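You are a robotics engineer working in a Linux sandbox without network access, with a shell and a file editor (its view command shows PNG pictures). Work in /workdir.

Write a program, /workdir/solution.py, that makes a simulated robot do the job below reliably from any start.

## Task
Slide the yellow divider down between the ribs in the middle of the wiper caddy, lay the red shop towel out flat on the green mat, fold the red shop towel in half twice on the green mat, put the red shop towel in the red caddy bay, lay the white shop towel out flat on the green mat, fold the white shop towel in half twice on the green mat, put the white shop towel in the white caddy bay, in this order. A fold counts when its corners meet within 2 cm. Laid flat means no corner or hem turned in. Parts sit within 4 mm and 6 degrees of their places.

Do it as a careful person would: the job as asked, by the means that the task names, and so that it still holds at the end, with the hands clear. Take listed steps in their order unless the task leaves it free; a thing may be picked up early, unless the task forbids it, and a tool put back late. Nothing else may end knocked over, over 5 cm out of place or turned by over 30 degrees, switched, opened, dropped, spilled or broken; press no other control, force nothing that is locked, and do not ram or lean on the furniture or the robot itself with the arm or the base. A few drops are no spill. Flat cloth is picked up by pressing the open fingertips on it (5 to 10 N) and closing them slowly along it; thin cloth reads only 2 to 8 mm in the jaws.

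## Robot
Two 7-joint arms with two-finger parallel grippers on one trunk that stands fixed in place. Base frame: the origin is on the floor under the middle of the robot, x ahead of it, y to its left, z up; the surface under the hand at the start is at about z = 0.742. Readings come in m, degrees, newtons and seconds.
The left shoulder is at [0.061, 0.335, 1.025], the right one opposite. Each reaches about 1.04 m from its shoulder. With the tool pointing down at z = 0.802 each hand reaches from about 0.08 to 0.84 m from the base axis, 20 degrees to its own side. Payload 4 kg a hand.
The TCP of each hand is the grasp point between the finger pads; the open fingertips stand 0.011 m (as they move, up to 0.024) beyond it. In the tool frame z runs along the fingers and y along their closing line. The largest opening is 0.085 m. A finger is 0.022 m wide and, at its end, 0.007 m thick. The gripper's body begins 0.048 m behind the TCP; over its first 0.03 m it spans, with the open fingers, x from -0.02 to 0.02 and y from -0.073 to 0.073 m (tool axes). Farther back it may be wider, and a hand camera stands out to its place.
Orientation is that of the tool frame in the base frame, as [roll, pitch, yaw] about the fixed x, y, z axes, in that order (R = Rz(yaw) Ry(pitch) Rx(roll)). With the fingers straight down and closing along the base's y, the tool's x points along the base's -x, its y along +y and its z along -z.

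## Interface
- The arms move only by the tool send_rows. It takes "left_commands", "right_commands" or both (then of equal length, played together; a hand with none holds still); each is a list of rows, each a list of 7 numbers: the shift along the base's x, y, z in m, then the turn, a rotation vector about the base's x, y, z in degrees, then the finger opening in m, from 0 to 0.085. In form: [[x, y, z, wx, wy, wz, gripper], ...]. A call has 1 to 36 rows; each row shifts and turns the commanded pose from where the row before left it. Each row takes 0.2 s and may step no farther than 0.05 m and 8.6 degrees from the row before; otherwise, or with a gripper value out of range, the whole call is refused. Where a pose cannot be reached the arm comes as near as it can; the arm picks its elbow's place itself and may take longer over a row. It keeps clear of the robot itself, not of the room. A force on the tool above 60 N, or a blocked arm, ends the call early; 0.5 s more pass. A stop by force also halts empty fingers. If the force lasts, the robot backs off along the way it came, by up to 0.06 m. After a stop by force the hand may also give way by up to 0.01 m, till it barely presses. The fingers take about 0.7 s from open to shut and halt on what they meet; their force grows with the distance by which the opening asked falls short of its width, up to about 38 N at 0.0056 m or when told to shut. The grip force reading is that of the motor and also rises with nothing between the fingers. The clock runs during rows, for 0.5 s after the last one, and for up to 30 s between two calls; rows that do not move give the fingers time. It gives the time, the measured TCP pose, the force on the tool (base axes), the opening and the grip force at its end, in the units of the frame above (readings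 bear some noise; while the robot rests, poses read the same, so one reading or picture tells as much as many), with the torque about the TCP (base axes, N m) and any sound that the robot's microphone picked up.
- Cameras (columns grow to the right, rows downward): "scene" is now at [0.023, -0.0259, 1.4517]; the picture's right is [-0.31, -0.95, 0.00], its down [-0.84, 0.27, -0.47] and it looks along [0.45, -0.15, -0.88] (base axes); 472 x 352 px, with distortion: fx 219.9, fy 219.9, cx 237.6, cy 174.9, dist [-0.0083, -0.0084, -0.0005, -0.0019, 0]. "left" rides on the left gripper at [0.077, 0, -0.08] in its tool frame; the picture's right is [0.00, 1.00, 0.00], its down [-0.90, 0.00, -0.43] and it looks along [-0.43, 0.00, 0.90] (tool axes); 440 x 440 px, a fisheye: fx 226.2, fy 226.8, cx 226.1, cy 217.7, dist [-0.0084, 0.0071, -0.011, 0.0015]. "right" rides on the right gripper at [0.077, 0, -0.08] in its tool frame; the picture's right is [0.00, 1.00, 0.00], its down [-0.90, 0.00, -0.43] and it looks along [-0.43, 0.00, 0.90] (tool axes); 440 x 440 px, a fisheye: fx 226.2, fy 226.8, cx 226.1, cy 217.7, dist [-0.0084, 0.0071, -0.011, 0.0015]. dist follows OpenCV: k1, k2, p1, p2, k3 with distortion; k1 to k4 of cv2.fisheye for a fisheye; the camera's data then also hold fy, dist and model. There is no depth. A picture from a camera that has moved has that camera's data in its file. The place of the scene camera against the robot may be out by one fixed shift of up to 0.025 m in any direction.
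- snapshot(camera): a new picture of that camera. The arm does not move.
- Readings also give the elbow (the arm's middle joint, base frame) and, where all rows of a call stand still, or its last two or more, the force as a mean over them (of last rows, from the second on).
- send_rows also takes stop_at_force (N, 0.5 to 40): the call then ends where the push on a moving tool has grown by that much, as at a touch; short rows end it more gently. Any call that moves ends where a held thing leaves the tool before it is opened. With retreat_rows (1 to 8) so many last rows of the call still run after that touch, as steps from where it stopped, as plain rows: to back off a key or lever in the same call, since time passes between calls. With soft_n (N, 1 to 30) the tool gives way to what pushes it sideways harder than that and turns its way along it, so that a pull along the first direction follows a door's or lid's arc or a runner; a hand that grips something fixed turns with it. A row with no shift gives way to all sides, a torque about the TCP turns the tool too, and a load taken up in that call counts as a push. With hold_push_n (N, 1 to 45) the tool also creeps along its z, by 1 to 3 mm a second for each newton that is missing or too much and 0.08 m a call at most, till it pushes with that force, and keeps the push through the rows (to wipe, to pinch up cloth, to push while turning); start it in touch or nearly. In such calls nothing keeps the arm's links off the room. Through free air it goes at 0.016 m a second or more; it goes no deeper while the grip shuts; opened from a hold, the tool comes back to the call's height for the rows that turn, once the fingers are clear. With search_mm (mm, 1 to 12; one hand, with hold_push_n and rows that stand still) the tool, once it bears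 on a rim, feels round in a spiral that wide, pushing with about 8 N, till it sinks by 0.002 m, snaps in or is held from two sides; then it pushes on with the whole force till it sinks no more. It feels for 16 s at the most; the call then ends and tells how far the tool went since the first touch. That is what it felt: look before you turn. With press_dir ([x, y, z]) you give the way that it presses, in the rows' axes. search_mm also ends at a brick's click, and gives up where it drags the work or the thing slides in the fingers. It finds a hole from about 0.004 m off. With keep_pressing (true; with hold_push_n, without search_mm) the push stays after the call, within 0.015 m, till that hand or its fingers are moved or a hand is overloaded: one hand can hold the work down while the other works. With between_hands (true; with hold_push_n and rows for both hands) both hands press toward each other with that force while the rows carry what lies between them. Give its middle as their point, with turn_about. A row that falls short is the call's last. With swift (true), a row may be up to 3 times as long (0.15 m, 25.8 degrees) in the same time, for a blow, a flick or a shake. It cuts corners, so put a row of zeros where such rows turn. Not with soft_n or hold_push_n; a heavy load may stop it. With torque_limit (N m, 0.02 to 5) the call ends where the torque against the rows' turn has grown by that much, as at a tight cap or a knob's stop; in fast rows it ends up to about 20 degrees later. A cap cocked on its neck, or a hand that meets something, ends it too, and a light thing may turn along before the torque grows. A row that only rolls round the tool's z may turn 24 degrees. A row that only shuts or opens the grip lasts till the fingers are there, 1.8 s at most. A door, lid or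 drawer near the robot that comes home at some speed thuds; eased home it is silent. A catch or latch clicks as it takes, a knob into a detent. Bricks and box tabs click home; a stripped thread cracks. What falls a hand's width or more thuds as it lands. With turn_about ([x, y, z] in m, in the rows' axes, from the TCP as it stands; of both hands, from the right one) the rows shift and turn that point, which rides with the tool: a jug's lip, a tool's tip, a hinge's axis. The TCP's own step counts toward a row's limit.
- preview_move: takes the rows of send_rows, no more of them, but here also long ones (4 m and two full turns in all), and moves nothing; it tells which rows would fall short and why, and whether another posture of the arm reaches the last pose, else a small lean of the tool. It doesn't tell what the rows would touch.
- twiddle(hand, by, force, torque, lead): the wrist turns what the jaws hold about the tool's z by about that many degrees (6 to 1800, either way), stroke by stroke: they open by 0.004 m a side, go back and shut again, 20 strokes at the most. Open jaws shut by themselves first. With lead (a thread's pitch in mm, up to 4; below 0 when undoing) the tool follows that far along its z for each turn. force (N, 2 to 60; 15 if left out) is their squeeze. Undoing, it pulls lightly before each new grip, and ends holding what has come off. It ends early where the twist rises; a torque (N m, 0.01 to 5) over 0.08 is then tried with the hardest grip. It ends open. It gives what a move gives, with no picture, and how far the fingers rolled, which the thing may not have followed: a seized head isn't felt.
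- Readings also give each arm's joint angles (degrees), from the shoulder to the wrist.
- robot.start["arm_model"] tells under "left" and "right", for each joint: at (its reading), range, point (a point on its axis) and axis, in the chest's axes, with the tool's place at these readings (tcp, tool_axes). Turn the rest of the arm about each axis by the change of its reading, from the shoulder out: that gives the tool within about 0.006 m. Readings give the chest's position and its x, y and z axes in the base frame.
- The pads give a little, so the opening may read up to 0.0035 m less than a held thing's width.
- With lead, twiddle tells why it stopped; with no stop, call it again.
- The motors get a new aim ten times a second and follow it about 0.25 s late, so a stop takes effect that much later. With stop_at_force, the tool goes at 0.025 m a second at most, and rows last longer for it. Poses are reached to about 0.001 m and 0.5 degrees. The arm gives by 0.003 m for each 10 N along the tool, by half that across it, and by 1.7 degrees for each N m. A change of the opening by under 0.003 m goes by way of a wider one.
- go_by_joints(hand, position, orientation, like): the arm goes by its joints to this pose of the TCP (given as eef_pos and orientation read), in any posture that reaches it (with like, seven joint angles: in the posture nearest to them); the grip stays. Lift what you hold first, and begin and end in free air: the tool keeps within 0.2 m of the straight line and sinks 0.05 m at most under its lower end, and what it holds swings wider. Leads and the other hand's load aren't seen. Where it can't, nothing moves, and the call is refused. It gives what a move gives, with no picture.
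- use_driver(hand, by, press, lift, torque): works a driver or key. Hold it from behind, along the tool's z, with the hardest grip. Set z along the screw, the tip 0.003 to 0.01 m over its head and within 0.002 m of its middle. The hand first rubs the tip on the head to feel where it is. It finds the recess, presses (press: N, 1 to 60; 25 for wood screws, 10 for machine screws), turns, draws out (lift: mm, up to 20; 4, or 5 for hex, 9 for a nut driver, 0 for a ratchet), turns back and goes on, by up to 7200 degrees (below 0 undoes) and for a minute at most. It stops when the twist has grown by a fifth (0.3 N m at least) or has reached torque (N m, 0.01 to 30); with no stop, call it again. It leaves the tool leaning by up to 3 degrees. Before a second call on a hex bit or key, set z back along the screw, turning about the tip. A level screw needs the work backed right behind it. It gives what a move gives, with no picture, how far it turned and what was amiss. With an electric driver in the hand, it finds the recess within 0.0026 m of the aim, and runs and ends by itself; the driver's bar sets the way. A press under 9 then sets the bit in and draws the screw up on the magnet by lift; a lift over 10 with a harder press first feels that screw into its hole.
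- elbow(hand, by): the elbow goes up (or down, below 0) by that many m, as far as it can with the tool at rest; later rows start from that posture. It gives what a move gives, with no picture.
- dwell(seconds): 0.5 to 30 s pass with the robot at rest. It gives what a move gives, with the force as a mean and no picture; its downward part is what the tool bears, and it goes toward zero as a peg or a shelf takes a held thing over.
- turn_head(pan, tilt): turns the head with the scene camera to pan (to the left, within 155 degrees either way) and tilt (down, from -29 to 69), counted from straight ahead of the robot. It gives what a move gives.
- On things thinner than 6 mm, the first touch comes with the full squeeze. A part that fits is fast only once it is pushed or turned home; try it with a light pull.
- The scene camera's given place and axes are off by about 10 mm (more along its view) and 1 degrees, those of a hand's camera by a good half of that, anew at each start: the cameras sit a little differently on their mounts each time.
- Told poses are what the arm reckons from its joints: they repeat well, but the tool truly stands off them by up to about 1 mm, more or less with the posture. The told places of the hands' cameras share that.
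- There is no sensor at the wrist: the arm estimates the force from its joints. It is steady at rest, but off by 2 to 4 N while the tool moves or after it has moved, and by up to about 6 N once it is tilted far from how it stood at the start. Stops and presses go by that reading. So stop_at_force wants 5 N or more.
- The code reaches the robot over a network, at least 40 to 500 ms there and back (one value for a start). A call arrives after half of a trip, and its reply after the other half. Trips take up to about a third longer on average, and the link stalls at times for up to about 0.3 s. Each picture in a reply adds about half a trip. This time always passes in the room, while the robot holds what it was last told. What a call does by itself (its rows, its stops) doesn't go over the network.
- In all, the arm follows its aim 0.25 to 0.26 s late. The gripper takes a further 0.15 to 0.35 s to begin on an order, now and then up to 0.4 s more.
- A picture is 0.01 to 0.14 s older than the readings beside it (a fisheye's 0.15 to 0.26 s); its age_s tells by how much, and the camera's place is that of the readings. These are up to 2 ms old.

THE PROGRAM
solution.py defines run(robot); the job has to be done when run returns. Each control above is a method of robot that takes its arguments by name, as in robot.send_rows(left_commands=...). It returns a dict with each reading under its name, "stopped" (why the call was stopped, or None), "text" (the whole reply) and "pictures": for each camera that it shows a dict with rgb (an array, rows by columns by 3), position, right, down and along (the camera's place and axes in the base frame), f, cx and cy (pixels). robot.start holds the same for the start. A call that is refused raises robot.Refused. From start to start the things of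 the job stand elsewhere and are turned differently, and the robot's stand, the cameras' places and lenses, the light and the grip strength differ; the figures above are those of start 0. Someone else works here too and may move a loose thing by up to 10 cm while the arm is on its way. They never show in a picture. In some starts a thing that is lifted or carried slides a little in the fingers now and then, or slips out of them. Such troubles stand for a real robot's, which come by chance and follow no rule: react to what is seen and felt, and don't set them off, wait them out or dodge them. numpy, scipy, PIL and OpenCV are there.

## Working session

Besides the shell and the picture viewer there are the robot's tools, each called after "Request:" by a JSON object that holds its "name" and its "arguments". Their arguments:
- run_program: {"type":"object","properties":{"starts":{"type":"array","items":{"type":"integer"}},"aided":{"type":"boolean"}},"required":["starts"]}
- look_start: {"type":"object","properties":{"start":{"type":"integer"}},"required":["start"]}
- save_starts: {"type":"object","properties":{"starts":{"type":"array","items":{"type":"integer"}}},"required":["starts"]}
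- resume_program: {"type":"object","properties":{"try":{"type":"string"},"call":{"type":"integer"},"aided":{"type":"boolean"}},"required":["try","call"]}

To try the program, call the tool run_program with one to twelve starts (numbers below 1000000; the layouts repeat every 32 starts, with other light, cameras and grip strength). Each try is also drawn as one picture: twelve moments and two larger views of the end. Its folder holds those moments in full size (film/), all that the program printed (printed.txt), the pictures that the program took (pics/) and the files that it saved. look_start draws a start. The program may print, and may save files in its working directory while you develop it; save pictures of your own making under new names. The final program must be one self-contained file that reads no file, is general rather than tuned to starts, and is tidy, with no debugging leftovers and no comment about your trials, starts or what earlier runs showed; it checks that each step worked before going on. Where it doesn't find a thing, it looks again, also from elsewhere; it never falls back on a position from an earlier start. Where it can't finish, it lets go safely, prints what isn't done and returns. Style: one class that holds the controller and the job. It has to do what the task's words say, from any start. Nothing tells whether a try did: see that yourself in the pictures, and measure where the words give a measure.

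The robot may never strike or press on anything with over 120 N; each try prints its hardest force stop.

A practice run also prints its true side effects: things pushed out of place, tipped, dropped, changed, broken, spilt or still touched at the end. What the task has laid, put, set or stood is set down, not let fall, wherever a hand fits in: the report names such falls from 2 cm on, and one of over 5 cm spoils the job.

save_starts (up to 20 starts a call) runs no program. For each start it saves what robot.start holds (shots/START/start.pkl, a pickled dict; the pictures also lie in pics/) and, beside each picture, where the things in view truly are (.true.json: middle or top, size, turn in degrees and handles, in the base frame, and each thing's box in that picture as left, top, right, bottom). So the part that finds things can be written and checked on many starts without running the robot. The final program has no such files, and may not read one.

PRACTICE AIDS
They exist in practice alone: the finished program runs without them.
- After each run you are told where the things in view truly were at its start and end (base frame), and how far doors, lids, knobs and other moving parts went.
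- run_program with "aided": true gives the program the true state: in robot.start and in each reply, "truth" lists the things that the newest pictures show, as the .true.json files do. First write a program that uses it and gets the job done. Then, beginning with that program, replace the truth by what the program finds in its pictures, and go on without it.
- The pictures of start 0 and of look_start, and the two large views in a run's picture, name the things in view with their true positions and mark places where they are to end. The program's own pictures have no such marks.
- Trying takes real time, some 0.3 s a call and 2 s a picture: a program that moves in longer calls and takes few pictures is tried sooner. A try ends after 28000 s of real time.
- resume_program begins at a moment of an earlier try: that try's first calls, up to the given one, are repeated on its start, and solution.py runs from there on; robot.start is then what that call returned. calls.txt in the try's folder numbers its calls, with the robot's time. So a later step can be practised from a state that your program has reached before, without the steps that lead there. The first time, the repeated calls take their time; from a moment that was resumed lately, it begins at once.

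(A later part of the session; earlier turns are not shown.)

```bash
cd /workdir && for r in runs/03[5-9]_* runs/04[0-6]_* runs/04[89]_* runs/05* runs/06*; do echo == $r $(stat -c %y $r/log.txt | cut -c12-16); grep -h "STATE\|PHASE" $r/log.txt | cut -c3-150; done | head -230
```

```text
== runs/035_start2 00:11
ATE {'gap': 0.058, 'push': 11.0, 'insets': (0.022, 0.018), 'shift': (-0.003, -0.003), 'stages': (0.04, 0.025, 0.012), 'splay': 6.0}
STATE down head [ 154. -143. -143.  153.] out [13. 12. 10.  9.] z [-3. -3. -2. -1.] max 297 b 58.2 sp 101 gaps 59.2 58.9
STATE gap 0.04 head [ 145. -135. -133.  144.] out [15. 15. 13.  9.] z [-3. -3. -2. -1.] max 280 b 56.8 sp 98 gaps 38.9 38.3
STATE gap 0.025 head [ 137. -127. -125.  136.] out [15. 16. 14. 10.] z [-3. -3. -2. -1.] max 264 b 57.1 sp 98 gaps 23.6 24.5
STATE gap 0.012 head [ 135. -124. -121.  134.] out [18. 13. 12. 11.] z [-3. -3. -2. -1.] max 259 b 57.6 sp 98 gaps 12.8 11.5
STATE pinched head [ 134. -126. -120.  132.] out [22. 10. 11. 16.] z [-3. -3. -2. -2.] max 260 b 58.1 sp 98 gaps 10.1 2.3
STATE 30 head [ 126. -121. -116.  125.] out [26.  5.  5. 20.] z [-28. -28. -27. -27.] max 248 b 58.7 sp 100 gaps 10.1 2.3
STATE hanging head [ 17. -20. -12.  12.] out [ 11. -19.  10.  13.] z [-142. -142. -121. -135.] max 48 b 88.1 sp 105 gaps 10.1 2.3
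STATE half head [-71. -96. -80. -69.] out [  9. -17.   8.  13.] z [-89. -84. -87. -89.] max 41 b 89.5 sp 105 gaps 10.1 2.3
STATE laid head [-113. -136. -120. -111.] out [  7. -19.   5.  11.] z [-10.  -0.  -7. -10.] max 40 b 89.9 sp 104 gaps 10.1 2.3
 PHASE F2 red d [ 4.  6. 10. 32. 37. 41.] rel [-7  6  1] [ 17 -20  10] [-1  5  3] [-9 10  1] top 0.771 open 0.27
== runs/036_start2 00:37
ATE closed gap 10.4 g 24
STATE lifted 0.058 0.006 11 0.013 long [ 122. -131. -102.  109.] across [ 93.  86. 100. 105.] inner 253 outer 210 gap 10.1 g 23
STATE restored long [ 141. -152. -134.  148.] across [81. 72. 94. 80.] inner 293 outer 281 gap 85.1 g 0
ATE closed gap 10.1 g 31
STATE lifted 0.058 0.004 11 0.013 long [ 117. -138. -100.  117.] across [ 94.  84. 114. 103.] inner 255 outer 217 gap 9.5 g 28
STATE restored long [ 136. -153. -124.  145.] across [ 84.  73. 105.  87.] inner 289 outer 268 gap 85.1 g 0
ATE closed gap 2.9 g 18
STATE lifted 0.058 0.0 11 0.013 long [ 108. -115.  -87.   90.] across [ 99.  94. 117. 115.] inner 222 outer 178 gap 2.9 g 18
STATE restored long [ 148. -121. -109.  142.] across [ 83.  92. 109. 100.] inner 269 outer 252 gap 84.8 g 0
ATE closed gap 2.3 g 17
STATE lifted 0.058 0.0 11 0.003 long [126. -98. -86. 106.] across [ 97. 104. 120. 120.] inner 224 outer 192 gap 2.3 g 16
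STATE restored long [ 142. -125. -118.  143.] across [ 87.  91. 106. 103.] inner 267 outer 261 gap 85.1 g 0
ATE closed gap 5.9 g 5
STATE lifted 0.075 0.0 11 0.013 long [102. -70. -58.  87.] across [106. 109. 121. 124.] inner 173 outer 144 gap 2.3 g 42
STATE restored long [132. -94. -84. 127.] across [ 95. 105. 120. 112.] inner 226 outer 211 gap 85.1 g 0
ATE closed gap 9.2 g 18
STATE lifted 0.058 0.008 11 0.013 long [110. -75. -64.  77.] across [106. 112. 125. 129.] inner 184 outer 141 gap 8.5 g 15
STATE restored long [ 125. -108. -105.  111.] across [ 98. 102. 115. 118.] inner 233 outer 216 gap 85.1 g 0
== runs/037_start2 00:46
ATE {'gap': 0.056, 'push': 11.0, 'insets': (0.013, 0.018), 'shift': (0.002, 0.0), 'plain': True}
STATE down head [ 148. -148. -148.  149.] out [ 3. -4. -7.  2.] z [-2. -2. -1. -0.] max 297 b 58.8 sp 117 gaps 57.2 57.2
ATE closed 0.0023 32.2 0.0056 5.4
STATE pinched head [ 124. -129. -119.  119.] out [ 13. -12.  -8.  12.] z [-2. -2. -2. -1.] max 254 b 58.9 sp 114 gaps 2.3 5.6
STATE hanging head [  9. -18. -18.  14.] out [ 16. -18.  -6.  15.] z [-133. -136. -117. -119.] max 48 b 90.3 sp 121 gaps 2.0 2.0
STATE half head [-78. -81. -67. -42.] out [ 12. -20.  -7.  20.] z [-91. -89. -90. -91.] max 56 b 89.8 sp 122 gaps 2.0 2.0
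STATE laid head [-122. -126. -114.  -84.] out [ 12. -20.  -7.  21.] z [-11.  -7. -10. -11.] max 59 b 89.9 sp 122 gaps 2.0 2.3
 PHASE F2 red d [21. 21. 34. 38. 39. 59.] rel [10 11  1] [ 16 -22   4] [ 1 -8  2] [-27  19   1] top 0.773 open 0.28
== runs/038_start2 00:53
ATE {'margin': 0.009, 'gap': 0.056, 'push': 8.0, 'insets': (-0.003, 0.018), 'plain': True}
 PHASE F1 red d [ 11.  26. 285. 296. 297. 308.] rel [-133   78    1] [117 -82   1] [127 -87   1] [-110   91    2] top 0.777 open 0.51
STATE down head [ 160. -137. -148.  149.] out [-40. -19. -17. -16.] z [-1. -1. -1. -0.] max 309 b 53.4 sp 144 gaps 56.9 56.9
ATE closed 0.0013 41.8 0.0032 41.6
STATE pinched head [ 153. -134. -124.  119.] out [-59. -25.  -6. -11.] z [-2. -2. -2. -1.] max 289 b 52.9 sp 140 gaps 1.3 3.2
STATE hanging head [ 40. -32. -26.  -3.] out [-75. -93. -22. -16.] z [-142. -142. -131. -121.] max 85 b 90.1 sp 146 gaps 1.3 2.3
STATE half head [ -56. -113.  -82.  -46.] out [-75. -74. -23. -12.] z [-90. -90. -90. -90.] max 91 b 89.5 sp 148 gaps 1.3 2.3
STATE laid head [-102. -144. -123.  -91.] out [-75. -77. -27. -12.] z [-9. -8. -9. -9.] max 83 b 89.9 sp 148 gaps 1.3 2.3
 PHASE F2 red d [37. 43. 51. 54. 64. 82.] rel [-15 -28   1] [ 28 -28   1] [10 20  1] [-24  35   1] top 0.774 open 0.3
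== runs/039_start2 01:00
STATE down long [ 146. -151. -149.  146.] across [78. 66. 62. 76.] tips [(np.float64(-2.4), np.float64(71.7)), (np.float64(-0.4), np.float64(-45.0))
STATE gap 0.04 long [ 136. -146. -143.  136.] across [80. 64. 63. 76.] tips [(np.float64(-3.7), np.float64(71.5)), (np.float64(-1.8), np.float64(-44
STATE gap 0.025 long [ 129. -139. -136.  128.] across [82. 64. 63. 78.] tips [(np.float64(-3.5), np.float64(71.1)), (np.float64(-0.8), np.float64(-4
STATE gap 0.012 long [ 123. -136. -128.  122.] across [83. 64. 62. 78.] tips [(np.float64(-4.5), np.float64(71.2)), (np.float64(-1.7), np.float64(-4
STATE gap 0.0 long [ 122. -136. -122.  115.] across [81. 57. 58. 80.] tips [(np.float64(-5.3), np.float64(70.9)), (np.float64(-1.0), np.float64(-45.
== runs/040_start2 01:11
ATE {}
ATE along 58.425243045485566 59.36535000318892 [0.1454 0.292  0.1433 0.2943]
STATE pinched head [  -7. -261. -258.   -6.] out [  1. -15. -10.   2.] z [1. 1. 1. 2.] max 255 tip [-203.  -26.    4.] gaps 3.6 2.0
STATE top head [  -4. -143. -168.   -3.] out [  0. -30. -14.   1.] z [ 1. 24. 54.  2.] max 173 tip [-124.  -18.   78.] gaps 3.6 2.0
STATE laid head [  0. -98. -86.   2.] out [ -1. -18. -15.   0.] z [ 1. 13. 12.  2.] max 103 tip [-40. -14.  15.] gaps 3.6 2.0
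STATE opened head [   0. -102.  -93.    2.] out [ -1. -21. -17.   0.] z [ 1. 13. 10.  2.] max 107 tip [-40. -14.  22.] gaps 30.4 30.4
STATE drawn head [   0. -102.  -93.    2.] out [ -1. -21. -17.   0.] z [ 1. 13. 10.  2.] max 107 tip [-10. -14.  27.] gaps 30.4 30.4
STATE out head [   0. -102.  -93.    2.] out [ -1. -21. -17.   0.] z [ 1. 13. 10.  2.] max 107 tip [  9. -14.  50.] gaps 30.4 30.4
 PHASE F2 red d [  2.  10.  95.  97. 105. 107.] rel [-37  32   1] [ 41 -37  13] [ 35 -29  10] [-38  34   2] top 0.774 open 0.22
== runs/041_start2 01:15
ATE {}
ATE along 58.425243045485566 59.36535000318892 [0.1454 0.292  0.1433 0.2943]
STATE pinched head [ -13. -289. -294.  -13.] out [ -1. -23. -24.  -0.] z [1. 1. 1. 2.] max 282 tip [-260.  -79.    2.] gaps 2.3
STATE top head [ -13. -207. -191.  -13.] out [ -1. -33. -16.  -0.] z [ 1. 62. 83.  2.] max 206 tip [-158.  -77.   79.] gaps 2.3
STATE laid head [-13. -40. -15. -13.] out [ -1. -10.  -5.  -0.] z [1. 8. 8. 3.] max 29 tip [-40. -71.  15.] gaps 2.3
STATE opened head [-13. -30. -13. -13.] out [ -1. -10.  -4.  -0.] z [1. 8. 4. 3.] max 21 tip [-39. -71.  25.] gaps 40.3
STATE drawn head [-13. -30. -13. -13.] out [-1. -9. -4.  1.] z [1. 8. 3. 3.] max 20 tip [ -9. -71.  29.] gaps 40.3
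STATE out head [-13. -30. -13. -13.] out [-1. -9. -4.  1.] z [1. 8. 3. 3.] max 20 tip [ 10. -70.  67.] gaps 40.3
 PHASE F2 red d [ 3.  3.  5. 18. 20. 20.] rel [-3  4  1] [  8 -11   8] [-4  2  3] [-1  6  3] top 0.77 open 0.26
== runs/042_start2 01:18
 PHASE F1 red d [  1.   4. 297. 298. 298. 299.] rel [ -2 150   1] [   0 -150    1] [   1 -148    1] [  2 148   1] top 0.758 open 0.51
ATE [[0.618, 0.1102], [0.4847, 0.1043], [0.4784, -0.1735], [0.6174, -0.1814]]
== runs/043_start2 01:23
ATE {'aside': 0.045}
ATE way 89.8856925666151 [0.1333 0.2804 0.1391 0.2912]
STATE pinched head [  -1. -289. -263.   -3.] out [-1. -7. -7.  5.] z [ 1.  7. 34.  1.] max 288 tip [-258.  -42.    6.] gap 3.2
STATE top head [  -1. -291. -163.   -3.] out [ -1.  -3. -10.   5.] z [  1.   7. 110.   1.] max 290 tip [-160.  -45.   82.] gap 1.6
STATE laid head [  -1. -231.  -29.   -3.] out [ -1.  27. -16.   5.] z [ 1.  2. 48.  1.] max 232 tip [-40. -45.  15.] gap 1.6
STATE opened head [  -1. -231.  -14.   -3.] out [ -1.  27. -10.   5.] z [ 1.  2. 15.  1.] max 232 tip [-39. -45.  25.] gap 40.3
STATE out head [  -1. -231.  -11.   -3.] out [ -1.  27. -12.   5.] z [ 1.  2. 12.  1.] max 232 tip [  5. -45.  68.] gap 40.3
 PHASE F2 red d [  6.  18.  22. 223. 229. 232.] rel [-6 60  1] [  22 -170    2] [-16  50  12] [ 0 58  1] top 0.775 open 0.35
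== runs/044_start2 01:26
ATE {'aside': 0.07}
ATE way 89.8888714879467 [0.1338 0.2783 0.1393 0.2913]
STATE pinched head [  -2. -293. -279.   -4.] out [ -3. -20. -23.   2.] z [ 1.  1. 40.  1.] max 292 tip [-260.  -66.    2.] gap 2.0
STATE top head [  -2. -193. -166.   -4.] out [ -3. -29. -22.   2.] z [  1.  67. 122.   1.] max 205 tip [-161.  -69.   83.] gap 2.0
STATE laid head [ -2. -62. -24.  -4.] out [ -3. -14. -27.   2.] z [ 1. 17. 55.  1.] max 64 tip [-39. -70.  15.] gap 2.0
STATE opened head [ -2. -29.  10.  -5.] out [ -3.  -6. -19.   2.] z [ 1. 35. 18.  1.] max 44 tip [-38. -70.  24.] gap 40.0
STATE out head [-2. -0. 13. -5.] out [ -3.  -6. -16.   3.] z [ 1. 10.  8.  1.] max 27 tip [  6. -70.  67.] gap 40.0
 PHASE F2 red d [ 7. 10. 14. 17. 21. 27.] rel [ 2 -4  1] [ 0 -2 10] [-10  12   8] [ 8 -6  1] top 0.778 open 0.26
== runs/045_start2 01:28
ATE {'aside': 0.022}
ATE way 89.8904075208093 [0.1338 0.2784 0.1393 0.2913]
STATE pinched head [  -4. -267. -265.  -12.] out [-0. -2.  7.  9.] z [ 1.  0. 30.  1.] max 263 tip [-260.  -19.    2.] gap 2.0
STATE top head [  -4. -173. -160.  -12.] out [-0. -4.  5.  9.] z [  1.  81. 110.   1.] max 190 tip [-161.  -22.   82.] gap 2.0
STATE laid head [ -4. -45. -29. -11.] out [-0. -4. -1.  9.] z [ 1. 27. 46.  1.] max 51 tip [-40. -22.  15.] gap 2.0
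STATE opened head [ -4. -63. -12. -11.] out [-0. -5. -4.  9.] z [ 1. 42. 40.  1.] max 72 tip [-39. -22.  25.] gap 39.6
STATE out head [ -4. -30.  10. -11.] out [ -0.   7. -12.   9.] z [1. 4. 3. 1.] max 44 tip [  6. -22.  67.] gap 39.6
 PHASE F2 red d [11. 19. 19. 27. 30. 44.] rel [-1  5  1] [  6 -21   4] [-13  19   3] [ 8 -2  1] top 0.782 open 0.26
== runs/046_start2 01:54
ATE {'yaw': -180, 'dy': 0.008, 'dx': 0.012}
STATE start head [-2.  0. 13. -5.] out [ -3.  -6. -16.   3.] z [ 1. 10.  8.  1.] max 27 tip [ -76. -150.  129.] F [ 0.5  0.2 -3.4]
STATE y pushed head [ -3.  -9. -10.  -5.] out [ -3.  -4. -21.   3.] z [ 1. 14. 17.  1.] max 29 tip [-12.   4.   0.] F [-0.7  3.8  3.4]
STATE y left head [-2. -3.  3. -5.] out [ -3.  -4. -16.   3.] z [ 1. 11. 15.  1.] max 25 tip [-12.  11.  29.] F [ 0.6 -1.2 -3.8]
STATE x pushed head [-2. -3.  9. -5.] out [ -8. -10. -19.  -8.] z [ 1. 10. 14.  2.] max 21 tip [  4. -15.   0.] F [ 2.8 -1.1  3.1]
STATE x left head [-1. -2.  5. -5.] out [ -5.  -7. -17.  -1.] z [ 1.  7. 13.  2.] max 22 tip [ 11. -14.  28.] F [ 0.7 -0.2 -2.8]
 PHASE F2 red d [ 6.  6.  8. 14. 18. 22.] rel [2 0 1] [ 0 -1  7] [-10   6  13] [ 6 -4  2] top 0.778 open 0.26
== runs/048_start2 02:54
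STATE 90 {} 1.6/42N 1.6/42N 1.6/42N
STATE -90 {} 4.9/12N 3.6/42N 3.6/42N
STATE 180 {} 2.0/41N 2.0/42N 2.0/42N
STATE 180 {} 2.0/42N 2.0/42N 2.0/42N
STATE 180 {} 7.2/23N 2.0/42N 2.0/42N
== runs/049_start2 03:03
STATE g60 head [2. 3.] z [1. 1.] gap 60.8 F [0.1 2.  8.9] tipz 0.9
STATE g45 head [2. 4.] z [1. 2.] gap 43.2 F [-0.6 -4.5 14.6] tipz 1.4
STATE g30 head [17. 18.] z [5. 7.] gap 28.4 F [ 0.5 -1.1 10.9] tipz 1.0
STATE g15 head [29. 29.] z [ 7. 10.] gap 14.8 F [-0.7 -4.8 10.8] tipz 1.6
STATE g0 head [50. 51.] z [ 4. 10.] gap 3.2 F [ 0.3 -5.   9.5] tipz 1.3
STATE up head [47. 50.] z [33. 37.] gap 3.2 F [ 0.4 -2.3 -3.9] tipz 27.9
STATE wiped head [2. 3.] z [1. 1.] gap 46.4 F [0.4 1.4 1.6] tipz -0.8
STATE g30 head [3. 4.] z [1. 1.] gap 30.1 F [-2.7  2.4 11.8] tipz 0.8
STATE g15 head [5. 7.] z [3. 1.] gap 14.4 F [-0.2  0.8  9.3] tipz 0.9
STATE g0 head [11. 13.] z [3. 1.] gap 3.6 F [-2.1  4.2 12.1] tipz 1.5
STATE up head [26. 32.] z [23. 21.] gap 2.3 F [-0.3  0.  -2.4] tipz 25.2
== runs/050_start2 03:12
 PHASE F1 max 4 head [   5.    4. -294. -293.] out [-3.  1. -0.  1.] z [1. 1. 1. 1.] top 0.758 open 0.51 gap 84.8
 PHASE pinched max 280 head [   2.   -1. -272. -274.] out [ -4.   1. -28. -27.] z [ 1.  1. 36. 39.] top 0.784 open 0.45 gap 2.3
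 PHASE top max 183 head [   2.   -1. -157. -157.] out [ -4.   1. -10.  -5.] z [ 1.  1. 91. 91.] top 0.855 open 0.32 gap 2.0
 PHASE laid max 56 head [  2.  -1. -30. -36.] out [-4.  1. -8. -9.] z [ 1.  1. 32. 42.] top 0.788 open 0.26 gap 2.0
 PHASE F2 max 13 head [ 2. -1. -7.  6.] out [-4.  2. -7. -4.] z [1. 1. 9. 7.] top 0.772 open 0.26 gap 85.1
 PHASE smoothed max 12 head [ 9.  6. -0. 12.] out [-2.  3. -4. -2.] z [1. 1. 7. 9.] top 0.772 open 0.25 gap 85.1
 PHASE taken max 29 head [-1. -4. -7. -2.] out [ -0. -10.  -6.  -9.] z [ 1.  1. 29. 24.] top 0.782 open 0.23 gap 6.5
 PHASE lifted max 30 head [ 0. -3. -4.  1.] out [ 0. -9. -4. -7.] z [33. 34. 62. 57.] top 0.816 open 0.22 gap 6.5
 PHASE hung max 32 head [  0.  -3. -10.  -1.] out [  0.  -9. -12.  -8.] z [278. 264. 295. 287.] top 1.038 open 0.13 gap 6.5
 PHASE half max 32 head [ 0. -6. -9. -1.] out [  0. -12. -10.  -8.] z [124. 113. 145. 136.] top 0.89 open 0.15 gap 6.5
 PHASE in max 44 head [  0. -13. -15.  -9.] out [ 0. 10. 10.  9.] z [ 3. 11. 43. 35.] top 0.789 open 0.21 gap 6.5
 PHASE stowed max 24 head [ 0. -8. -4. 10.] out [ 0.  6. 14.  8.] z [ 3.  5. 22. 15.] top 0.782 open 0.21 gap 85.1
== runs/051_start2 03:19
 PHASE F1 max 4 head [   5.    4. -294. -293.] out [-3.  1. -0.  1.] z [1. 1. 1. 1.] top 0.758 open 0.51 gap 84.8
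 PHASE pinched max 273 head [   3.   -0. -266. -267.] out [ -4.   1. -11. -16.] z [ 1.  1. 22. 39.] top 0.781 open 0.44 gap 2.0
 PHASE top max 260 head [   3.   -0. -250. -244.] out [ -4.   1. -39. -24.] z [ 1.  1. 51. 78.] top 0.828 open 0.4 gap 2.0
 PHASE laid max 88 head [  3.  -1. -62. -14.] out [ -4.  -0. -40. -14.] z [ 1.  1. 49. 49.] top 0.791 open 0.25 gap 2.0
 PHASE F2 max 42 head [  3.  -1. -11.  25.] out [ -4.   1.   6. -12.] z [ 1.  1. 16.  3.] top 0.786 open 0.27 gap 85.1
 PHASE taken max 36 head [  1. -23. -16. -10.] out [ -5. -20. -12. -38.] z [ 1.  1.  9. 11.] top 0.782 open 0.25 gap 1.6
 PHASE lifted max 60 head [  0. -15. -29. -19.] out [  0.  -8. -10. -39.] z [ 1. 12. 33. 43.] top 0.787 open 0.26 gap 1.6
 PHASE hung max 278 head [  0.  12. -58. -52.] out [   0.  -37.  -86. -112.] z [  5.  15. 252. 254.] top 1.002 open 0.15 gap 1.6
 PHASE half max 116 head [ 0. 10. -8. -0.] out [  0. -37. -38. -64.] z [  3.  13.  93. 100.] top 0.849 open 0.22 gap 1.6
 PHASE in max 57 head [ 0.  6. 29. 44.] out [  0. -36.  16. -14.] z [ 3. 10. 14. 21.] top 0.796 open 0.26 gap 1.6
 PHASE stowed max 66 head [ 0.  8. 34. 50.] out [  0. -36.  24.  -6.] z [ 3. 11.  3. 16.] top 0.796 open 0.27 gap 85.1
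== runs/052_start2 03:27
STATE pinched head [-282. -275.   -6.    1.] out [ -5.   3.  -2. -11.] z [1. 1. 1. 1.] max 283 gaps [8.8]
STATE hung head [46. 26. 37. 47.] out [-16.  -7.  -1.  -5.] z [ 15.  27. 255. 275.] max 260 gaps [8.8]
STATE landed head [  42.    0. -122. -116.] out [-21. -10.  -2.  -7.] z [  1.   1. 106. 124.] max 201 gaps [8.8]
STATE laid head [ 23. -20. -40. -23.] out [  6.  10. -36. -22.] z [1. 1. 3. 3.] max 75 gaps [8.8]
STATE stroked head [ 22. -21. -39. -11.] out [ 10.  12. -35. -21.] z [1. 1. 3. 1.] max 75 gaps [50.8]
 PHASE F2 red d [37. 37. 40. 55. 55. 76.] rel [ 12 -37   1] [-30  27   5] [-6 -5  1] [24 16  1] top 0.776 open 0.27
== runs/053_start2 03:40
 PHASE F1 max 4 head [   5.    4. -294. -293.] out [-3.  1. -0.  1.] z [1. 1. 1. 1.] top 0.758 open 0.51 gap 84.8
STATE grasps {'right': array([   0.5995,   -0.173 ,    0.767 , -180.107 ,   -0.0024,   -1.3   ,    0.04  ]), 'left': array([ 0.4772, -0.1509,  0.769
 PHASE pinched max 269 head [   3.    2. -266. -266.] out [-2.  3. -4.  3.] z [1. 1. 0. 5.] top 0.762 open 0.46 gap 2.3
 PHASE top max 228 head [   1.   -0. -218. -219.] out [-0.  5. -6.  1.] z [ 1.  1. 55. 60.] top 0.819 open 0.4 gap 2.3
 PHASE laid max 46 head [ 10.   8. -35. -33.] out [ 2.  6. -5.  2.] z [ 1.  2.  7. 13.] top 0.769 open 0.2 gap 2.3
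 PHASE qfree max 46 head [ 10.   8. -35. -33.] out [ 2.  6. -5.  2.] z [ 1.  2.  7. 13.] top 0.775 open 0.21 gap 2.3
 PHASE sliding max 46 head [ 21.  20. -23. -18.] out [-0.  4. -6.  1.] z [ 1.  1. 12. 16.] top 0.773 open 0.21 gap 12.4
 PHASE F2 max 50 head [ 22.  21. -28.   6.] out [-0.  3.  2. 14.] z [1. 1. 5. 4.] top 0.777 open 0.22 gap 85.1
== runs/054_start2 03:43
 PHASE F1 max 4 head [   5.    4. -294. -293.] out [-3.  1. -0.  1.] z [1. 1. 1. 1.] top 0.758 open 0.51 gap 84.8
STATE grasps {'left': array([  0.4923,  -0.1768,   0.7703,  -0.1096, -21.0024,  -1.2598,   0.032 ]), 'right': array([   0.5995,   -0.177 ,    0.7679
 PHASE pinched max 287 head [  -1.   -2. -288. -273.] out [-8. -4. -1.  7.] z [ 1.  1.  1. 10.] top 0.766 open 0.48 gap 1.6
 PHASE top max 288 head [  -1.   -2. -286. -223.] out [ -8.  -3. -33.   3.] z [ 1.  1. 33. 59.] top 0.809 open 0.42 gap 1.6
 PHASE laid max 54 head [ -1.  -0. -50. -22.] out [ -3.   3. -16.   2.] z [ 1.  2.  6. 25.] top 0.771 open 0.26 gap 1.6
 PHASE opened max 54 head [ -1.  -1. -51. -17.] out [ -1.   5. -16.   7.] z [1. 2. 5. 4.] top 0.774 open 0.27 gap 30.1
 PHASE sliding max 55 head [ -0.  -0. -49. -17.] out [  2.   7. -17.   8.] z [1. 2. 4. 4.] top 0.77 open 0.26 gap 30.1
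 PHASE F2 max 55 head [ -0.  -0. -49. -17.] out [  2.   7. -17.   8.] z [1. 2. 4. 4.] top 0.77 open 0.26 gap 84.8
== runs/055_start2 03:53
 PHASE F1 max 4 head [   5.    4. -294. -293.] out [-3.  1. -0.  1.] z [1. 1. 1. 1.] top 0.758 open 0.51 gap 84.8 84.8
STATE grasps {'left': array([  0.5009,  -0.1754,   0.7687,  -0.1111, -21.0025,  -1.2593,   0.046 ]), 'right': array([   0.5975,   -0.1698,    0.7662
 PHASE pinched max 258 head [  -4.   -6. -261. -261.] out [-14. -10.   1.   3.] z [1. 1. 1. 3.] top 0.771 open 0.44 gap 2.9 3.6
 PHASE top max 217 head [  -4.   -6. -214. -215.] out [-14. -10.  -2.   1.] z [ 1.  1. 48. 51.] top 0.816 open 0.38 gap 2.3 3.6
 PHASE laid max 40 head [ -1.  -1. -37. -36.] out [-16. -12.  -3.  -1.] z [ 1.  1.  9. 13.] top 0.78 open 0.26 gap 2.3 3.6
 PHASE opened max 41 head [ -1.  -1. -35. -29.] out [-16. -12.  -2.   2.] z [ 1.  1. 18. 20.] top 0.783 open 0.26 gap 29.5 30.4
 PHASE sliding max 37 head [ -1.  -1. -32. -16.] out [-16. -12.  -2.   1.] z [ 1.  1. 16. 17.] top 0.769 open 0.26 gap 29.5 30.4
 PHASE F2 max 37 head [ -1.  -1. -32. -16.] out [-16. -12.  -3.   1.] z [ 1.  1. 17. 17.] top 0.769 open 0.26 gap 85.1 85.1
== runs/056_start2 03:58
 PHASE F1 max 4 head [   5.    4. -294. -293.] out [-3.  1. -0.  1.] z [1. 1. 1. 1.] top 0.758 open 0.51 gap 84.8 84.8
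 PHASE pinched max 259 head [  -1.   -3. -259. -260.] out [-12.  -7.  -5.   2.] z [1. 1. 1. 4.] top 0.769 open 0.45 gap 2.3 2.3
 PHASE top max 176 head [   3.    2. -156. -157.] out [-5. -0.  1.  8.] z [ 1.  1. 71. 74.] top 0.838 open 0.33 gap 2.3 2.3
 PHASE laid max 51 head [  5.   9. -41. -41.] out [-5. -2. -6.  1.] z [ 1.  2.  9. 12.] top 0.778 open 0.25 gap 2.3 2.3
 PHASE opened max 59 head [ 10.  13. -44. -37.] out [ -5.  -3. -12.  -3.] z [ 1.  2. 16. 28.] top 0.777 open 0.27 gap 25.2 25.2
 PHASE sliding max 35 head [ 10.  14. -19. -11.] out [-4. -1. -5. -3.] z [ 1.  2. 12. 15.] top 0.776 open 0.27 gap 25.2 25.2
 PHASE swept max 17 head [16. 19.  3.  9.] out [-5. -1. -2. -1.] z [1. 2. 8. 6.] top 0.781 open 0.24 gap 25.2 25.2
 PHASE F2 max 25 head [16. 19. -2.  8.] out [-5. -1. -3. -1.] z [ 1.  2. 16. 11.] top 0.78 open 0.24 gap 85.1 85.1
== runs/057_start2 04:06
 PHASE start red d [ 5. 11. 13. 14. 24. 25.] rel [-2  6  1] [  0 -12  16] [ 2 -2 11] [2 9 2] top 0.78 open 0.24
 PHASE waited red d [ 5. 11. 13. 14. 24. 25.] rel [-2  6  1] [  0 -12  16] [ 2 -2 11] [2 9 2] top 0.78 open 0.24
 PHASE pressed red d [ 5.  6.  7.  9. 13. 15.] rel [-3  4  0] [ 2 -8  1] [ 1 -2  1] [1 7 1] top 0.78 open 0.24
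 PHASE lifted red d [ 5. 11. 12. 12. 22. 24.] rel [-3  5  1] [  0 -12  15] [ 1 -2  8] [1 8 2] top 0.78 open 0.24
 PHASE pressed red d [ 6.  6.  6.  9. 12. 15.] rel [-3  3  0] [ 2 -7  5] [ 1 -2  1] [1 7 1] top 0.78 open 0.24
 PHASE lifted red d [ 5. 11. 12. 15. 25. 25.] rel [-3  4  1] [ 1 -8 22] [ 1 -3  8] [1 7 2] top 0.78 open 0.24
 PHASE pressed red d [ 5.  7.  8. 18. 22. 24.] rel [-3  4  0] [  1 -12  15] [2 0 1] [1 8 1] top 0.78 open 0.24
 PHASE lifted red d [ 5.  9. 10. 14. 22. 24.] rel [-3  5  1] [  1 -12  15] [ 1 -1  7] [1 8 2] top 0.78 open 0.24
== runs/058_start2 04:12
 PHASE F1 max 4 head [   5.    4. -294. -293.] out [-3.  1. -0.  1.] z [1. 1. 1. 1.] top 0.758 open 0.51 gap 84.8 84.8
 PHASE pinched max 261 head [  -0.   -1. -260. -261.] out [-9. -5. -6.  3.] z [1. 1. 1. 3.] top 0.769 open 0.46 gap 9.2 2.9
 PHASE top max 175 head [   3.    2. -154. -156.] out [-4. -0. -2.  6.] z [ 1.  1. 71. 73.] top 0.835 open 0.31 gap 9.2 2.9
 PHASE laid max 42 head [  3.   4. -35. -35.] out [-4. -1. -6.  2.] z [ 1.  2. 14. 17.] top 0.786 open 0.24 gap 8.8 2.9
 PHASE opened max 47 head [  5.   6. -36. -31.] out [ -5.  -2. -17.  -2.] z [ 1.  2. 16. 31.] top 0.789 open 0.24 gap 24.8 25.6
 PHASE sliding max 26 head [  5.   6. -16.   4.] out [ -5.  -1. -11.   2.] z [ 1.  2. 11. 12.] top 0.776 open 0.25 gap 24.8 25.6
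 PHASE swept max 16 head [ 5.  6. 12. 18.] out [-4. -1. -2.  5.] z [ 1.  2. 15.  5.] top 0.766 open 0.26 gap 24.8 25.6
 PHASE F2 max 17 head [ 5.  6. 10. 17.] out [-4. -1. -0.  5.] z [ 1.  2. 17.  8.] top 0.765 open 0.27 gap 85.1 85.1
== runs/059_start2 04:19
 PHASE F2 max 17 head [-14. -13.  -9.  -2.] out [-10.  -7.  -6.  -1.] z [ 1.  2. 17.  8.] top 0.765 open 0.27 gap 85.1 85.1
 PHASE crimped max 6 head [-21. -22. -21. -23.] out [-14. -11.  -8.  -8.] z [0. 1. 2. 1.] top 0.764 open 0.26 gap 85.1 10.8
 PHASE eased max 18 head [-15. -16.  -2. -13.] out [-11.  -8.   1.  -4.] z [0. 1. 0. 1.] top 0.764 open 0.27 gap 85.1 40.3
 PHASE up max 16 head [-15. -16.  -4. -10.] out [-10.  -6.  -2.  -2.] z [ 1.  1. 10.  2.] top 0.764 open 0.27 gap 85.1 40.0
 PHASE F2 max 16 head [-15. -16.  -4. -10.] out [-10.  -6.  -2.  -2.] z [ 1.  1. 10.  2.] top 0.764 open 0.27 gap 85.1 85.1
== runs/060_start2 04:22
 PHASE F2 max 17 head [-14. -13.  -9.  -2.] out [-10.  -7.  -6.  -1.] z [ 1.  2. 17.  8.] top 0.765 open 0.27 gap 85.1 85.1
 PHASE taken max 7 head [-32. -33. -26. -28.] out [-26. -24. -24. -24.] z [0. 1. 1. 1.] top 0.769 open 0.25 gap 85.1 2.0
== runs/061_start2 04:29
 PHASE F2 max 17 head [-14. -13.  -9.  -2.] out [-10.  -7.  -6.  -1.] z [ 1.  2. 17.  8.] top 0.765 open 0.27 gap 85.1 85.1
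 PHASE taken max 7 head [-31. -31. -30. -29.] out [-25. -23. -28. -30.] z [0. 1. 1. 1.] top 0.766 open 0.25 gap 85.1 2.3
```

```bash
cd /workdir && for r in runs/06[2-9]* runs/071*; do echo == $r $(stat -c %y $r/log.txt | cut -c12-16); grep -h "STATE\|PHASE" $r/log.txt | cut -c3-150; done; for r in runs/070_*; do echo == $r;  grep -h "PHASE F1\|PHASE hanging\|PHASE F2\|PHASE stowed" $r/log.txt | cut -c9-120; done
```

```text
== runs/062_start2 04:36
 PHASE F2 max 14 head [-10.  -8.  -0.  -1.] out [-8. -3.  0. -3.] z [1. 1. 6. 1.] top 0.765 open 0.27 gap 85.1 85.1
 PHASE taken max 36 head [-7. -3. -9. -2.] out [ -8.  -5. -16. -34.] z [ 1.  1. 22. 23.] top 0.775 open 0.25 gap 85.1 6.5
 PHASE grip [0.0308 0.0297] [0.1626 0.1593] 0.25388625264167786
 PHASE lifted max 60 head [ 0.  4. -2.  4.] out [  0.   2. -14. -26.] z [ 1.  1. 51. 54.] top 0.8 open 0.25 gap 85.1 2.3
 PHASE hung max 222 head [  0. -11. -24. -33.] out [  0. -18. -23. -33.] z [  3.   6. 220. 220.] top 0.968 open 0.13 gap 85.1 2.3
 PHASE half max 106 head [  0. -23.   5.  -5.] out [  0. -32. -51. -61.] z [ 17.  16. 103. 104.] top 0.852 open 0.18 gap 85.1 2.3
 PHASE in max 89 head [  0. -28.  51.  41.] out [  0. -30. -64. -74.] z [ 8.  2. 24. 25.] top 0.805 open 0.24 gap 85.1 2.3
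 PHASE stowed max 107 head [  0. -29.  71.  65.] out [  0. -29. -67. -76.] z [ 8.  2. 12.  8.] top 0.802 open 0.26 gap 85.1 84.8
== runs/063_start2 04:41
 PHASE F2 max 14 head [-10.  -8.  -0.  -1.] out [-8. -3. -0. -3.] z [1. 1. 6. 1.] top 0.765 open 0.27 gap 85.1 85.1
 PHASE taken max 13 head [-5. -2.  4.  4.] out [-12.  -7.  -4.  -5.] z [1. 1. 7. 2.] top 0.767 open 0.23 gap 85.1 2.9
 PHASE grip [0.0474 0.01  ] [0.1592 0.1628] -89.82419480383396
 PHASE lifted max 8 head [ 0. -1.  4.  5.] out [0. 2. 4. 4.] z [1. 1. 7. 2.] top 0.801 open 0.22 gap 85.1 2.9
 PHASE hung max 28 head [ 0. -1. 10.  1.] out [  0. -16.   5.   0.] z [28. 34. 49. 31.] top 0.921 open 0.08 gap 85.1 2.9
 PHASE half max 25 head [0. 2. 2. 7.] out [  0. -17.  -6.  -6.] z [22. 23. 45. 22.] top 0.841 open 0.21 gap 85.1 2.9
 PHASE in max 18 head [ 0. -0. -6.  8.] out [  0. -18.  -6.  -6.] z [ 3.  3. 13.  6.] top 0.774 open 0.24 gap 85.1 2.9
 PHASE stowed max 18 head [ 0. -0. -6.  8.] out [  0. -18.  -5.  -5.] z [ 3.  3. 12.  7.] top 0.769 open 0.26 gap 85.1 85.1
== runs/064_start2 04:46
 PHASE F2 max 17 head [-14. -13.  -9.  -2.] out [-10.  -7.  -6.  -1.] z [ 1.  2. 17.  8.] top 0.765 open 0.27 gap 85.1 85.1
 PHASE taken max 20 head [-12. -12. -15. -13.] out [-13. -13. -15. -13.] z [ 0.  1. 20. 19.] top 0.769 open 0.25 gap 85.1 2.0
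 PHASE lifted max 56 head [  0.  -9. -14. -11.] out [  0.  -7. -11. -10.] z [ 1. 35. 54. 53.] top 0.799 open 0.25 gap 85.1 2.0
 PHASE hung max 280 head [  0. -11. -20. -18.] out [  0. -69. -78. -77.] z [  8. 262. 276. 277.] top 1.019 open 0.12 gap 85.1 2.0
 PHASE half max 142 head [ 0. 14. -6. -4.] out [  0. -39. -42. -40.] z [  3.   3. 138. 138.] top 0.88 open 0.19 gap 85.1 2.0
 PHASE in max 85 head [ 0.  9. 46. 48.] out [  0. -47.  23.  25.] z [ 3.  3. 28. 27.] top 0.808 open 0.23 gap 85.1 2.0
 PHASE stowed max 88 head [ 0.  9. 48. 48.] out [  0. -48.  22.  30.] z [ 3.  3. 22. 17.] top 0.805 open 0.24 gap 85.1 85.1
== runs/065_start2 04:51
 PHASE F2 max 17 head [-14. -13.  -9.  -2.] out [-10.  -7.  -6.  -1.] z [ 1.  2. 17.  8.] top 0.765 open 0.27 gap 85.1 85.1
 PHASE taken max 18 head [-18. -19. -22. -10.] out [-11. -10. -15.  -4.] z [ 1.  1. 15.  8.] top 0.781 open 0.23 gap 85.1 2.9
 PHASE lifted max 19 head [ 0. -2. -4.  8.] out [ 0. -1. -6.  5.] z [ 1.  2. 15.  5.] top 0.817 open 0.19 gap 85.1 2.9
 PHASE hung max 51 head [ 0. 14. 25. 21.] out [  0.  -9. -27. -19.] z [124. 137. 159. 136.] top 1.036 open 0.11 gap 85.1 2.9
 PHASE half max 49 head [ 0. 10. 19. 16.] out [  0.  -9. -28. -19.] z [ 4. 18. 40. 18.] top 0.916 open 0.11 gap 85.1 2.9
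 PHASE in max 27 head [ 0. -7.  7. 13.] out [  0.  -2. -15. -20.] z [ 3.  3. 15.  5.] top 0.794 open 0.2 gap 85.1 2.9
 PHASE stowed max 29 head [ 0. -7.  9. 15.] out [  0.  -1. -15. -19.] z [ 3.  3. 15.  6.] top 0.787 open 0.22 gap 85.1 84.8
== runs/066_start2 04:58
 PHASE F1 max 4 head [   5.    4. -294. -293.] out [-3.  1. -0.  1.] z [1. 1. 1. 1.] top 0.758 open 0.51 gap 84.8 84.8
 PHASE push 28
 PHASE pinched max 256 head [ -14.  -13. -269. -268.] out [12.  9.  9. 10.] z [1. 3. 1. 1.] top 0.758 open 0.48 gap 84.8 2.3
 PHASE up max 250 head [ -30.  -20. -269. -268.] out [ 8.  2.  9. 10.] z [ 8. 16.  1.  1.] top 0.788 open 0.47 gap 84.8 2.3
 PHASE push 12
 PHASE pinched max 272 head [   8.    6. -264. -252.] out [13. 12. 14. 16.] z [1. 2. 1. 1.] top 0.759 open 0.47 gap 84.8 1.6
 PHASE up max 272 head [   8.   -7. -264. -238.] out [13. 22. 13. 22.] z [1. 1. 1. 1.] top 0.799 open 0.47 gap 84.8 1.6
 PHASE push 19
 PHASE pinched max 267 head [  12.   -3. -255. -250.] out [13. 24. 11.  7.] z [ 1.  1.  1. 29.] top 0.773 open 0.47 gap 84.8 2.0
 PHASE up max 271 head [   2.  -13. -267. -248.] out [17. 27. -0.  7.] z [ 1.  1. 27. 65.] top 0.809 open 0.47 gap 84.8 2.0
== runs/067_start2 05:01
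 PHASE F2 max 14 head [-10.  -8.  -0.  -1.] out [-8. -3. -0. -3.] z [1. 1. 6. 1.] top 0.765 open 0.27 gap 85.1 85.1
 PHASE taken max 23 head [-17. -19. -11.  -6.] out [-11.  -7.   3.   9.] z [1. 1. 9. 1.] top 0.768 open 0.24 gap 85.1 1.6
 PHASE lifted max 22 head [ 0. -9. -6.  3.] out [ 0.  0. -4. 15.] z [ 1.  1. 10.  3.] top 0.782 open 0.26 gap 85.1 1.6
 PHASE hung max 238 head [  0. 184.  45.  85.] out [ 0.  3. 29. 10.] z [ 19.   3. 195.  22.] top 0.987 open 0.24 gap 85.1 1.6
 PHASE half max 178 head [  0. 178.  80.  79.] out [ 0. 11. 78. 16.] z [ 3.  3. 64.  3.] top 0.857 open 0.28 gap 85.1 1.6
 PHASE in max 192 head [  0. 192. 141.  90.] out [  0.   6. 110.  15.] z [3. 3. 2. 3.] top 0.791 open 0.33 gap 85.1 1.6
 PHASE stowed max 193 head [  0. 192. 154.  90.] out [  0.   6. 117.  14.] z [3. 3. 3. 3.] top 0.792 open 0.34 gap 85.1 85.1
== runs/068_start2 05:08
 PHASE F1 max 4 head [   5.    4. -294. -293.] out [-3.  1. -0.  1.] z [1. 1. 1. 1.] top 0.758 open 0.51 gap 84.8 84.8
 PHASE pinched max 268 head [ -10.  -11. -278. -273.] out [5. 9. 5. 6.] z [1. 1. 1. 1.] top 0.764 open 0.44 gap 1.6 2.0
 PHASE up max 254 head [ -20.  -22. -274. -267.] out [ 4.  7. -1. -1.] z [1. 1. 1. 2.] top 0.789 open 0.43 gap 1.6 2.0
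 PHASE hanging max 32 head [-13.  -5. -33. -34.] out [  1.   1. -11. -13.] z [10. 14. 10. 17.] top 0.907 open 0.1 gap 1.6 2.0
 PHASE laid max 49 head [-34. -35. -41. -54.] out [ 13.   9. -35.  -7.] z [1. 4. 1. 1.] top 0.772 open 0.24 gap 1.6 2.0
 PHASE F2 max 47 head [-39. -40. -43. -56.] out [ 12.   8. -35. -10.] z [1. 4. 1. 1.] top 0.775 open 0.25 gap 85.1 85.1
== runs/069_start2 05:14
 PHASE F1 max 4 head [   5.    4. -294. -293.] out [-3.  1. -0.  1.] z [1. 1. 1. 1.] top 0.758 open 0.51 gap 84.8 84.8
 PHASE pinched max 260 head [ -13.  -16. -273. -269.] out [-11. -13.   3.   5.] z [1. 2. 1. 1.] top 0.763 open 0.42 gap 2.0 2.0
 PHASE up max 241 head [ -28.  -30. -269. -266.] out [ -7.  -8. -10.  -8.] z [1. 2. 1. 1.] top 0.804 open 0.39 gap 2.0 2.0
 PHASE hanging max 32 head [25. 32.  7.  2.] out [-21. -25. -11. -18.] z [27. 34. 20. 28.] top 0.921 open 0.12 gap 2.0 2.0
 PHASE brushed max 24 head [-24. -24. -23. -46.] out [-20. -23. -11. -18.] z [1. 1. 1. 1.] top 0.885 open 0.11 gap 2.0 2.0
 PHASE laid max 16 head [-56. -58. -54. -67.] out [-10. -10.  -9. -18.] z [2. 6. 1. 1.] top 0.773 open 0.23 gap 2.0 2.0
 PHASE F2 max 16 head [-56. -56. -55. -67.] out [ -9.  -9. -10. -19.] z [2. 7. 1. 1.] top 0.77 open 0.24 gap 85.1 84.8
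== runs/071_start1 06:24
 PHASE flat red t 0 sides [302. 294. 292. 300.] diag [426. 414.] z [1. 1. 1. 4.] top 0.75 open 0.99
 PHASE F1 max 14 x [ 8. -1. -9.  3.] y [-150. -148.  146.  152.] z [1. 3. 5. 1.] at [607. -44.] top 0.756 open 0.51 gap 85.1 85.1
 PHASE pinched max 266 x [ 13.   2. -14.  -0.] y [-132. -129.  128.  134.] z [1. 3. 5. 1.] at [610. -41.] top 0.768 open 0.46 gap 2.0 2.6
 PHASE hanging max 37 x [  4. -15.  -3.  15.] y [ -4. -14.  13.   6.] z [25. 32. 31. 24.] at [606. 125.] top 0.921 open 0.08 gap 2.0 2.6
 PHASE F2 max 29 x [  1. -13.  -1.  13.] y [ 1. -6. -1.  6.] z [1. 1. 8. 1.] at [605.  24.] top 0.766 open 0.27 gap 85.1 85.1
== runs/070_start0
 F1 max 10 x [ 3. -3. -1.  2.] y [-148. -148.  143.  152.] z [1. 3. 5. 3.] at [ 615. -101.] top 0.758 open 0.52 
 F2 max 61 x [-29. -25.  27.  28.] y [  2. -15.  -2.  16.] z [1. 1. 4. 2.] at [582.  11.] top 0.774 open 0.29 ga
== runs/070_start1
 F1 max 8 x [-3.  2.  1.  0.] y [-150. -150.  146.  153.] z [1. 1. 5. 1.] at [612. -57.] top 0.757 open 0.52 gap
 F2 max 11 x [-5.  3. -1.  4.] y [ 2. -4. -0.  2.] z [2. 2. 7. 4.] at [589.  22.] top 0.784 open 0.27 gap 85.1 8
 stowed max 18 x [-1. -2. -5.  8.] y [ 0.  1. -6.  5.] z [ 4.  3. 10.  5.] at [ 702. -350.] top 0.774 open 0.24 
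 F1 max 5 x [ 1.  0.  0. -1.] y [-151. -148.  149.  151.] z [1. 5. 2. 2.] at [618. -68.] top 0.757 open 0.51 gap
 F2 max 120 x [-45.  53.  35. -42.] y [ 32. -36. -20.  24.] z [1. 1. 1. 4.] at [553.  38.] top 0.772 open 0.31 g
== runs/070_start14
 F1 max 6 x [-2. -3.  1.  3.] y [-149. -151.  147.  152.] z [1. 2. 4. 1.] at [612. -13.] top 0.76 open 0.51 gap 
 F2 max 35 x [-14. -15.  11.  19.] y [ 2. -4.  0.  2.] z [2. 1. 4. 1.] at [589.  24.] top 0.767 open 0.27 gap 85
 stowed max 24 x [  0.   3. -13.  10.] y [-2. -3.  2.  3.] z [ 4.  3. 10.  5.] at [ 733. -243.] top 0.771 open 0
 F1 max 3 x [ 1. -1.  0. -1.] y [-150. -150.  148.  151.] z [4. 4. 1. 1.] at [618. -27.] top 0.757 open 0.52 gap
 F2 max 57 x [-10.  18.  20. -28.] y [  2. -13. -10.  21.] z [ 8.  1.  1. 10.] at [578.  29.] top 0.77 open 0.29
== runs/070_start15
 F1 max 11 x [-2.  4. -6.  2.] y [-150. -150.  146.  154.] z [1. 1. 4. 1.] at [ 616. -106.] top 0.76 open 0.52 g
 F2 max 35 x [ -9. -14.   4.  20.] y [ 2. -5. -0.  4.] z [2. 1. 6. 1.] at [591.  24.] top 0.775 open 0.26 gap 85
 stowed max 21 x [-4. -6. -4. 14.] y [ 2.  1. -7.  3.] z [4. 3. 8. 3.] at [ 741. -397.] top 0.775 open 0.25 gap 
 F1 max 8 x [ 4.  0. -2. -3.] y [-152. -145.  147.  151.] z [3. 3. 1. 1.] at [ 616. -122.] top 0.757 open 0.52 g
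 F2 max 102 x [-26.  30.  44. -48.] y [ 18. -21. -19.  22.] z [7. 1. 1. 1.] at [528.  40.] top 0.78 open 0.3 gap
== runs/070_start18
== runs/070_start2
== runs/070_start21
 F1 max 11 x [ 1.  1. -3.  1.] y [-150. -150.  150.  150.] z [ 3.  4. 11.  1.] at [618. -51.] top 0.758 open 0.5
 F2 max 69 x [-35.  20.  30. -16.] y [  6. -14. -16.  24.] z [1. 1. 3. 1.] at [565.  38.] top 0.773 open 0.29 ga
== runs/070_start23
 F1 max 17 x [-15.   2.   8.   4.] y [-151. -150.  149.  151.] z [1. 1. 3. 1.] at [ 609. -158.] top 0.758 open 0
 F2 max 155 x [-77.  47.  78. -47.] y [-20. -18. -14.  52.] z [ 2.  1.  2. -1.] at [525.   4.] top 0.767 open 0.
== runs/070_start3
 F1 max 12 x [ 1. -2. -1.  1.] y [-148. -148.  142.  154.] z [1. 2. 5. 1.] at [615. -32.] top 0.757 open 0.51 ga
 F1 max 7 x [ 2.  1.  1. -5.] y [-151. -148.  152.  148.] z [1. 2. 1. 1.] at [617. -30.] top 0.755 open 0.52 gap
 F2 max 52 x [-15. -24.  21.  17.] y [-11. -15.  11.  15.] z [1. 1. 1. 1.] at [587.  12.] top 0.778 open 0.28 ga
== runs/070_start6
 F1 max 6 x [ 2.  0. -4.  2.] y [-150. -151.  150.  151.] z [1. 5. 5. 1.] at [618. -13.] top 0.758 open 0.52 gap
 F2 max 166 x [-42.  50.  72. -80.] y [-22. -14. -16.  52.] z [1. 1. 2. 1.] at [528.  38.] top 0.773 open 0.35 g
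== runs/070_start8
 F1 max 13 x [ 4. -2. -0. -2.] y [-144. -152.  142.  154.] z [1. 4. 4. 1.] at [ 614. -158.] top 0.758 open 0.51 
 F2 max 19 x [-4. -6.  4.  6.] y [  6.   2. -12.   4.] z [2. 1. 6. 2.] at [583. -14.] top 0.765 open 0.27 gap 85
 stowed max 31 x [-6. -9.  6.  8.] y [  8.   9. -16.  -2.] z [17. 17.  8. 11.] at [ 777. -436.] top 0.769 open 0
 F1 max 4 x [ 0. -3.  2.  0.] y [-148. -152.  150.  150.] z [2. 2. 1. 1.] at [ 618. -170.] top 0.758 open 0.51 g
 F2 max 41 x [-11.  13.  17. -19.] y [ 2. -6. -8. 12.] z [2. 1. 1. 6.] at [580.  -3.] top 0.768 open 0.29 gap 85
== runs/070_start9
```

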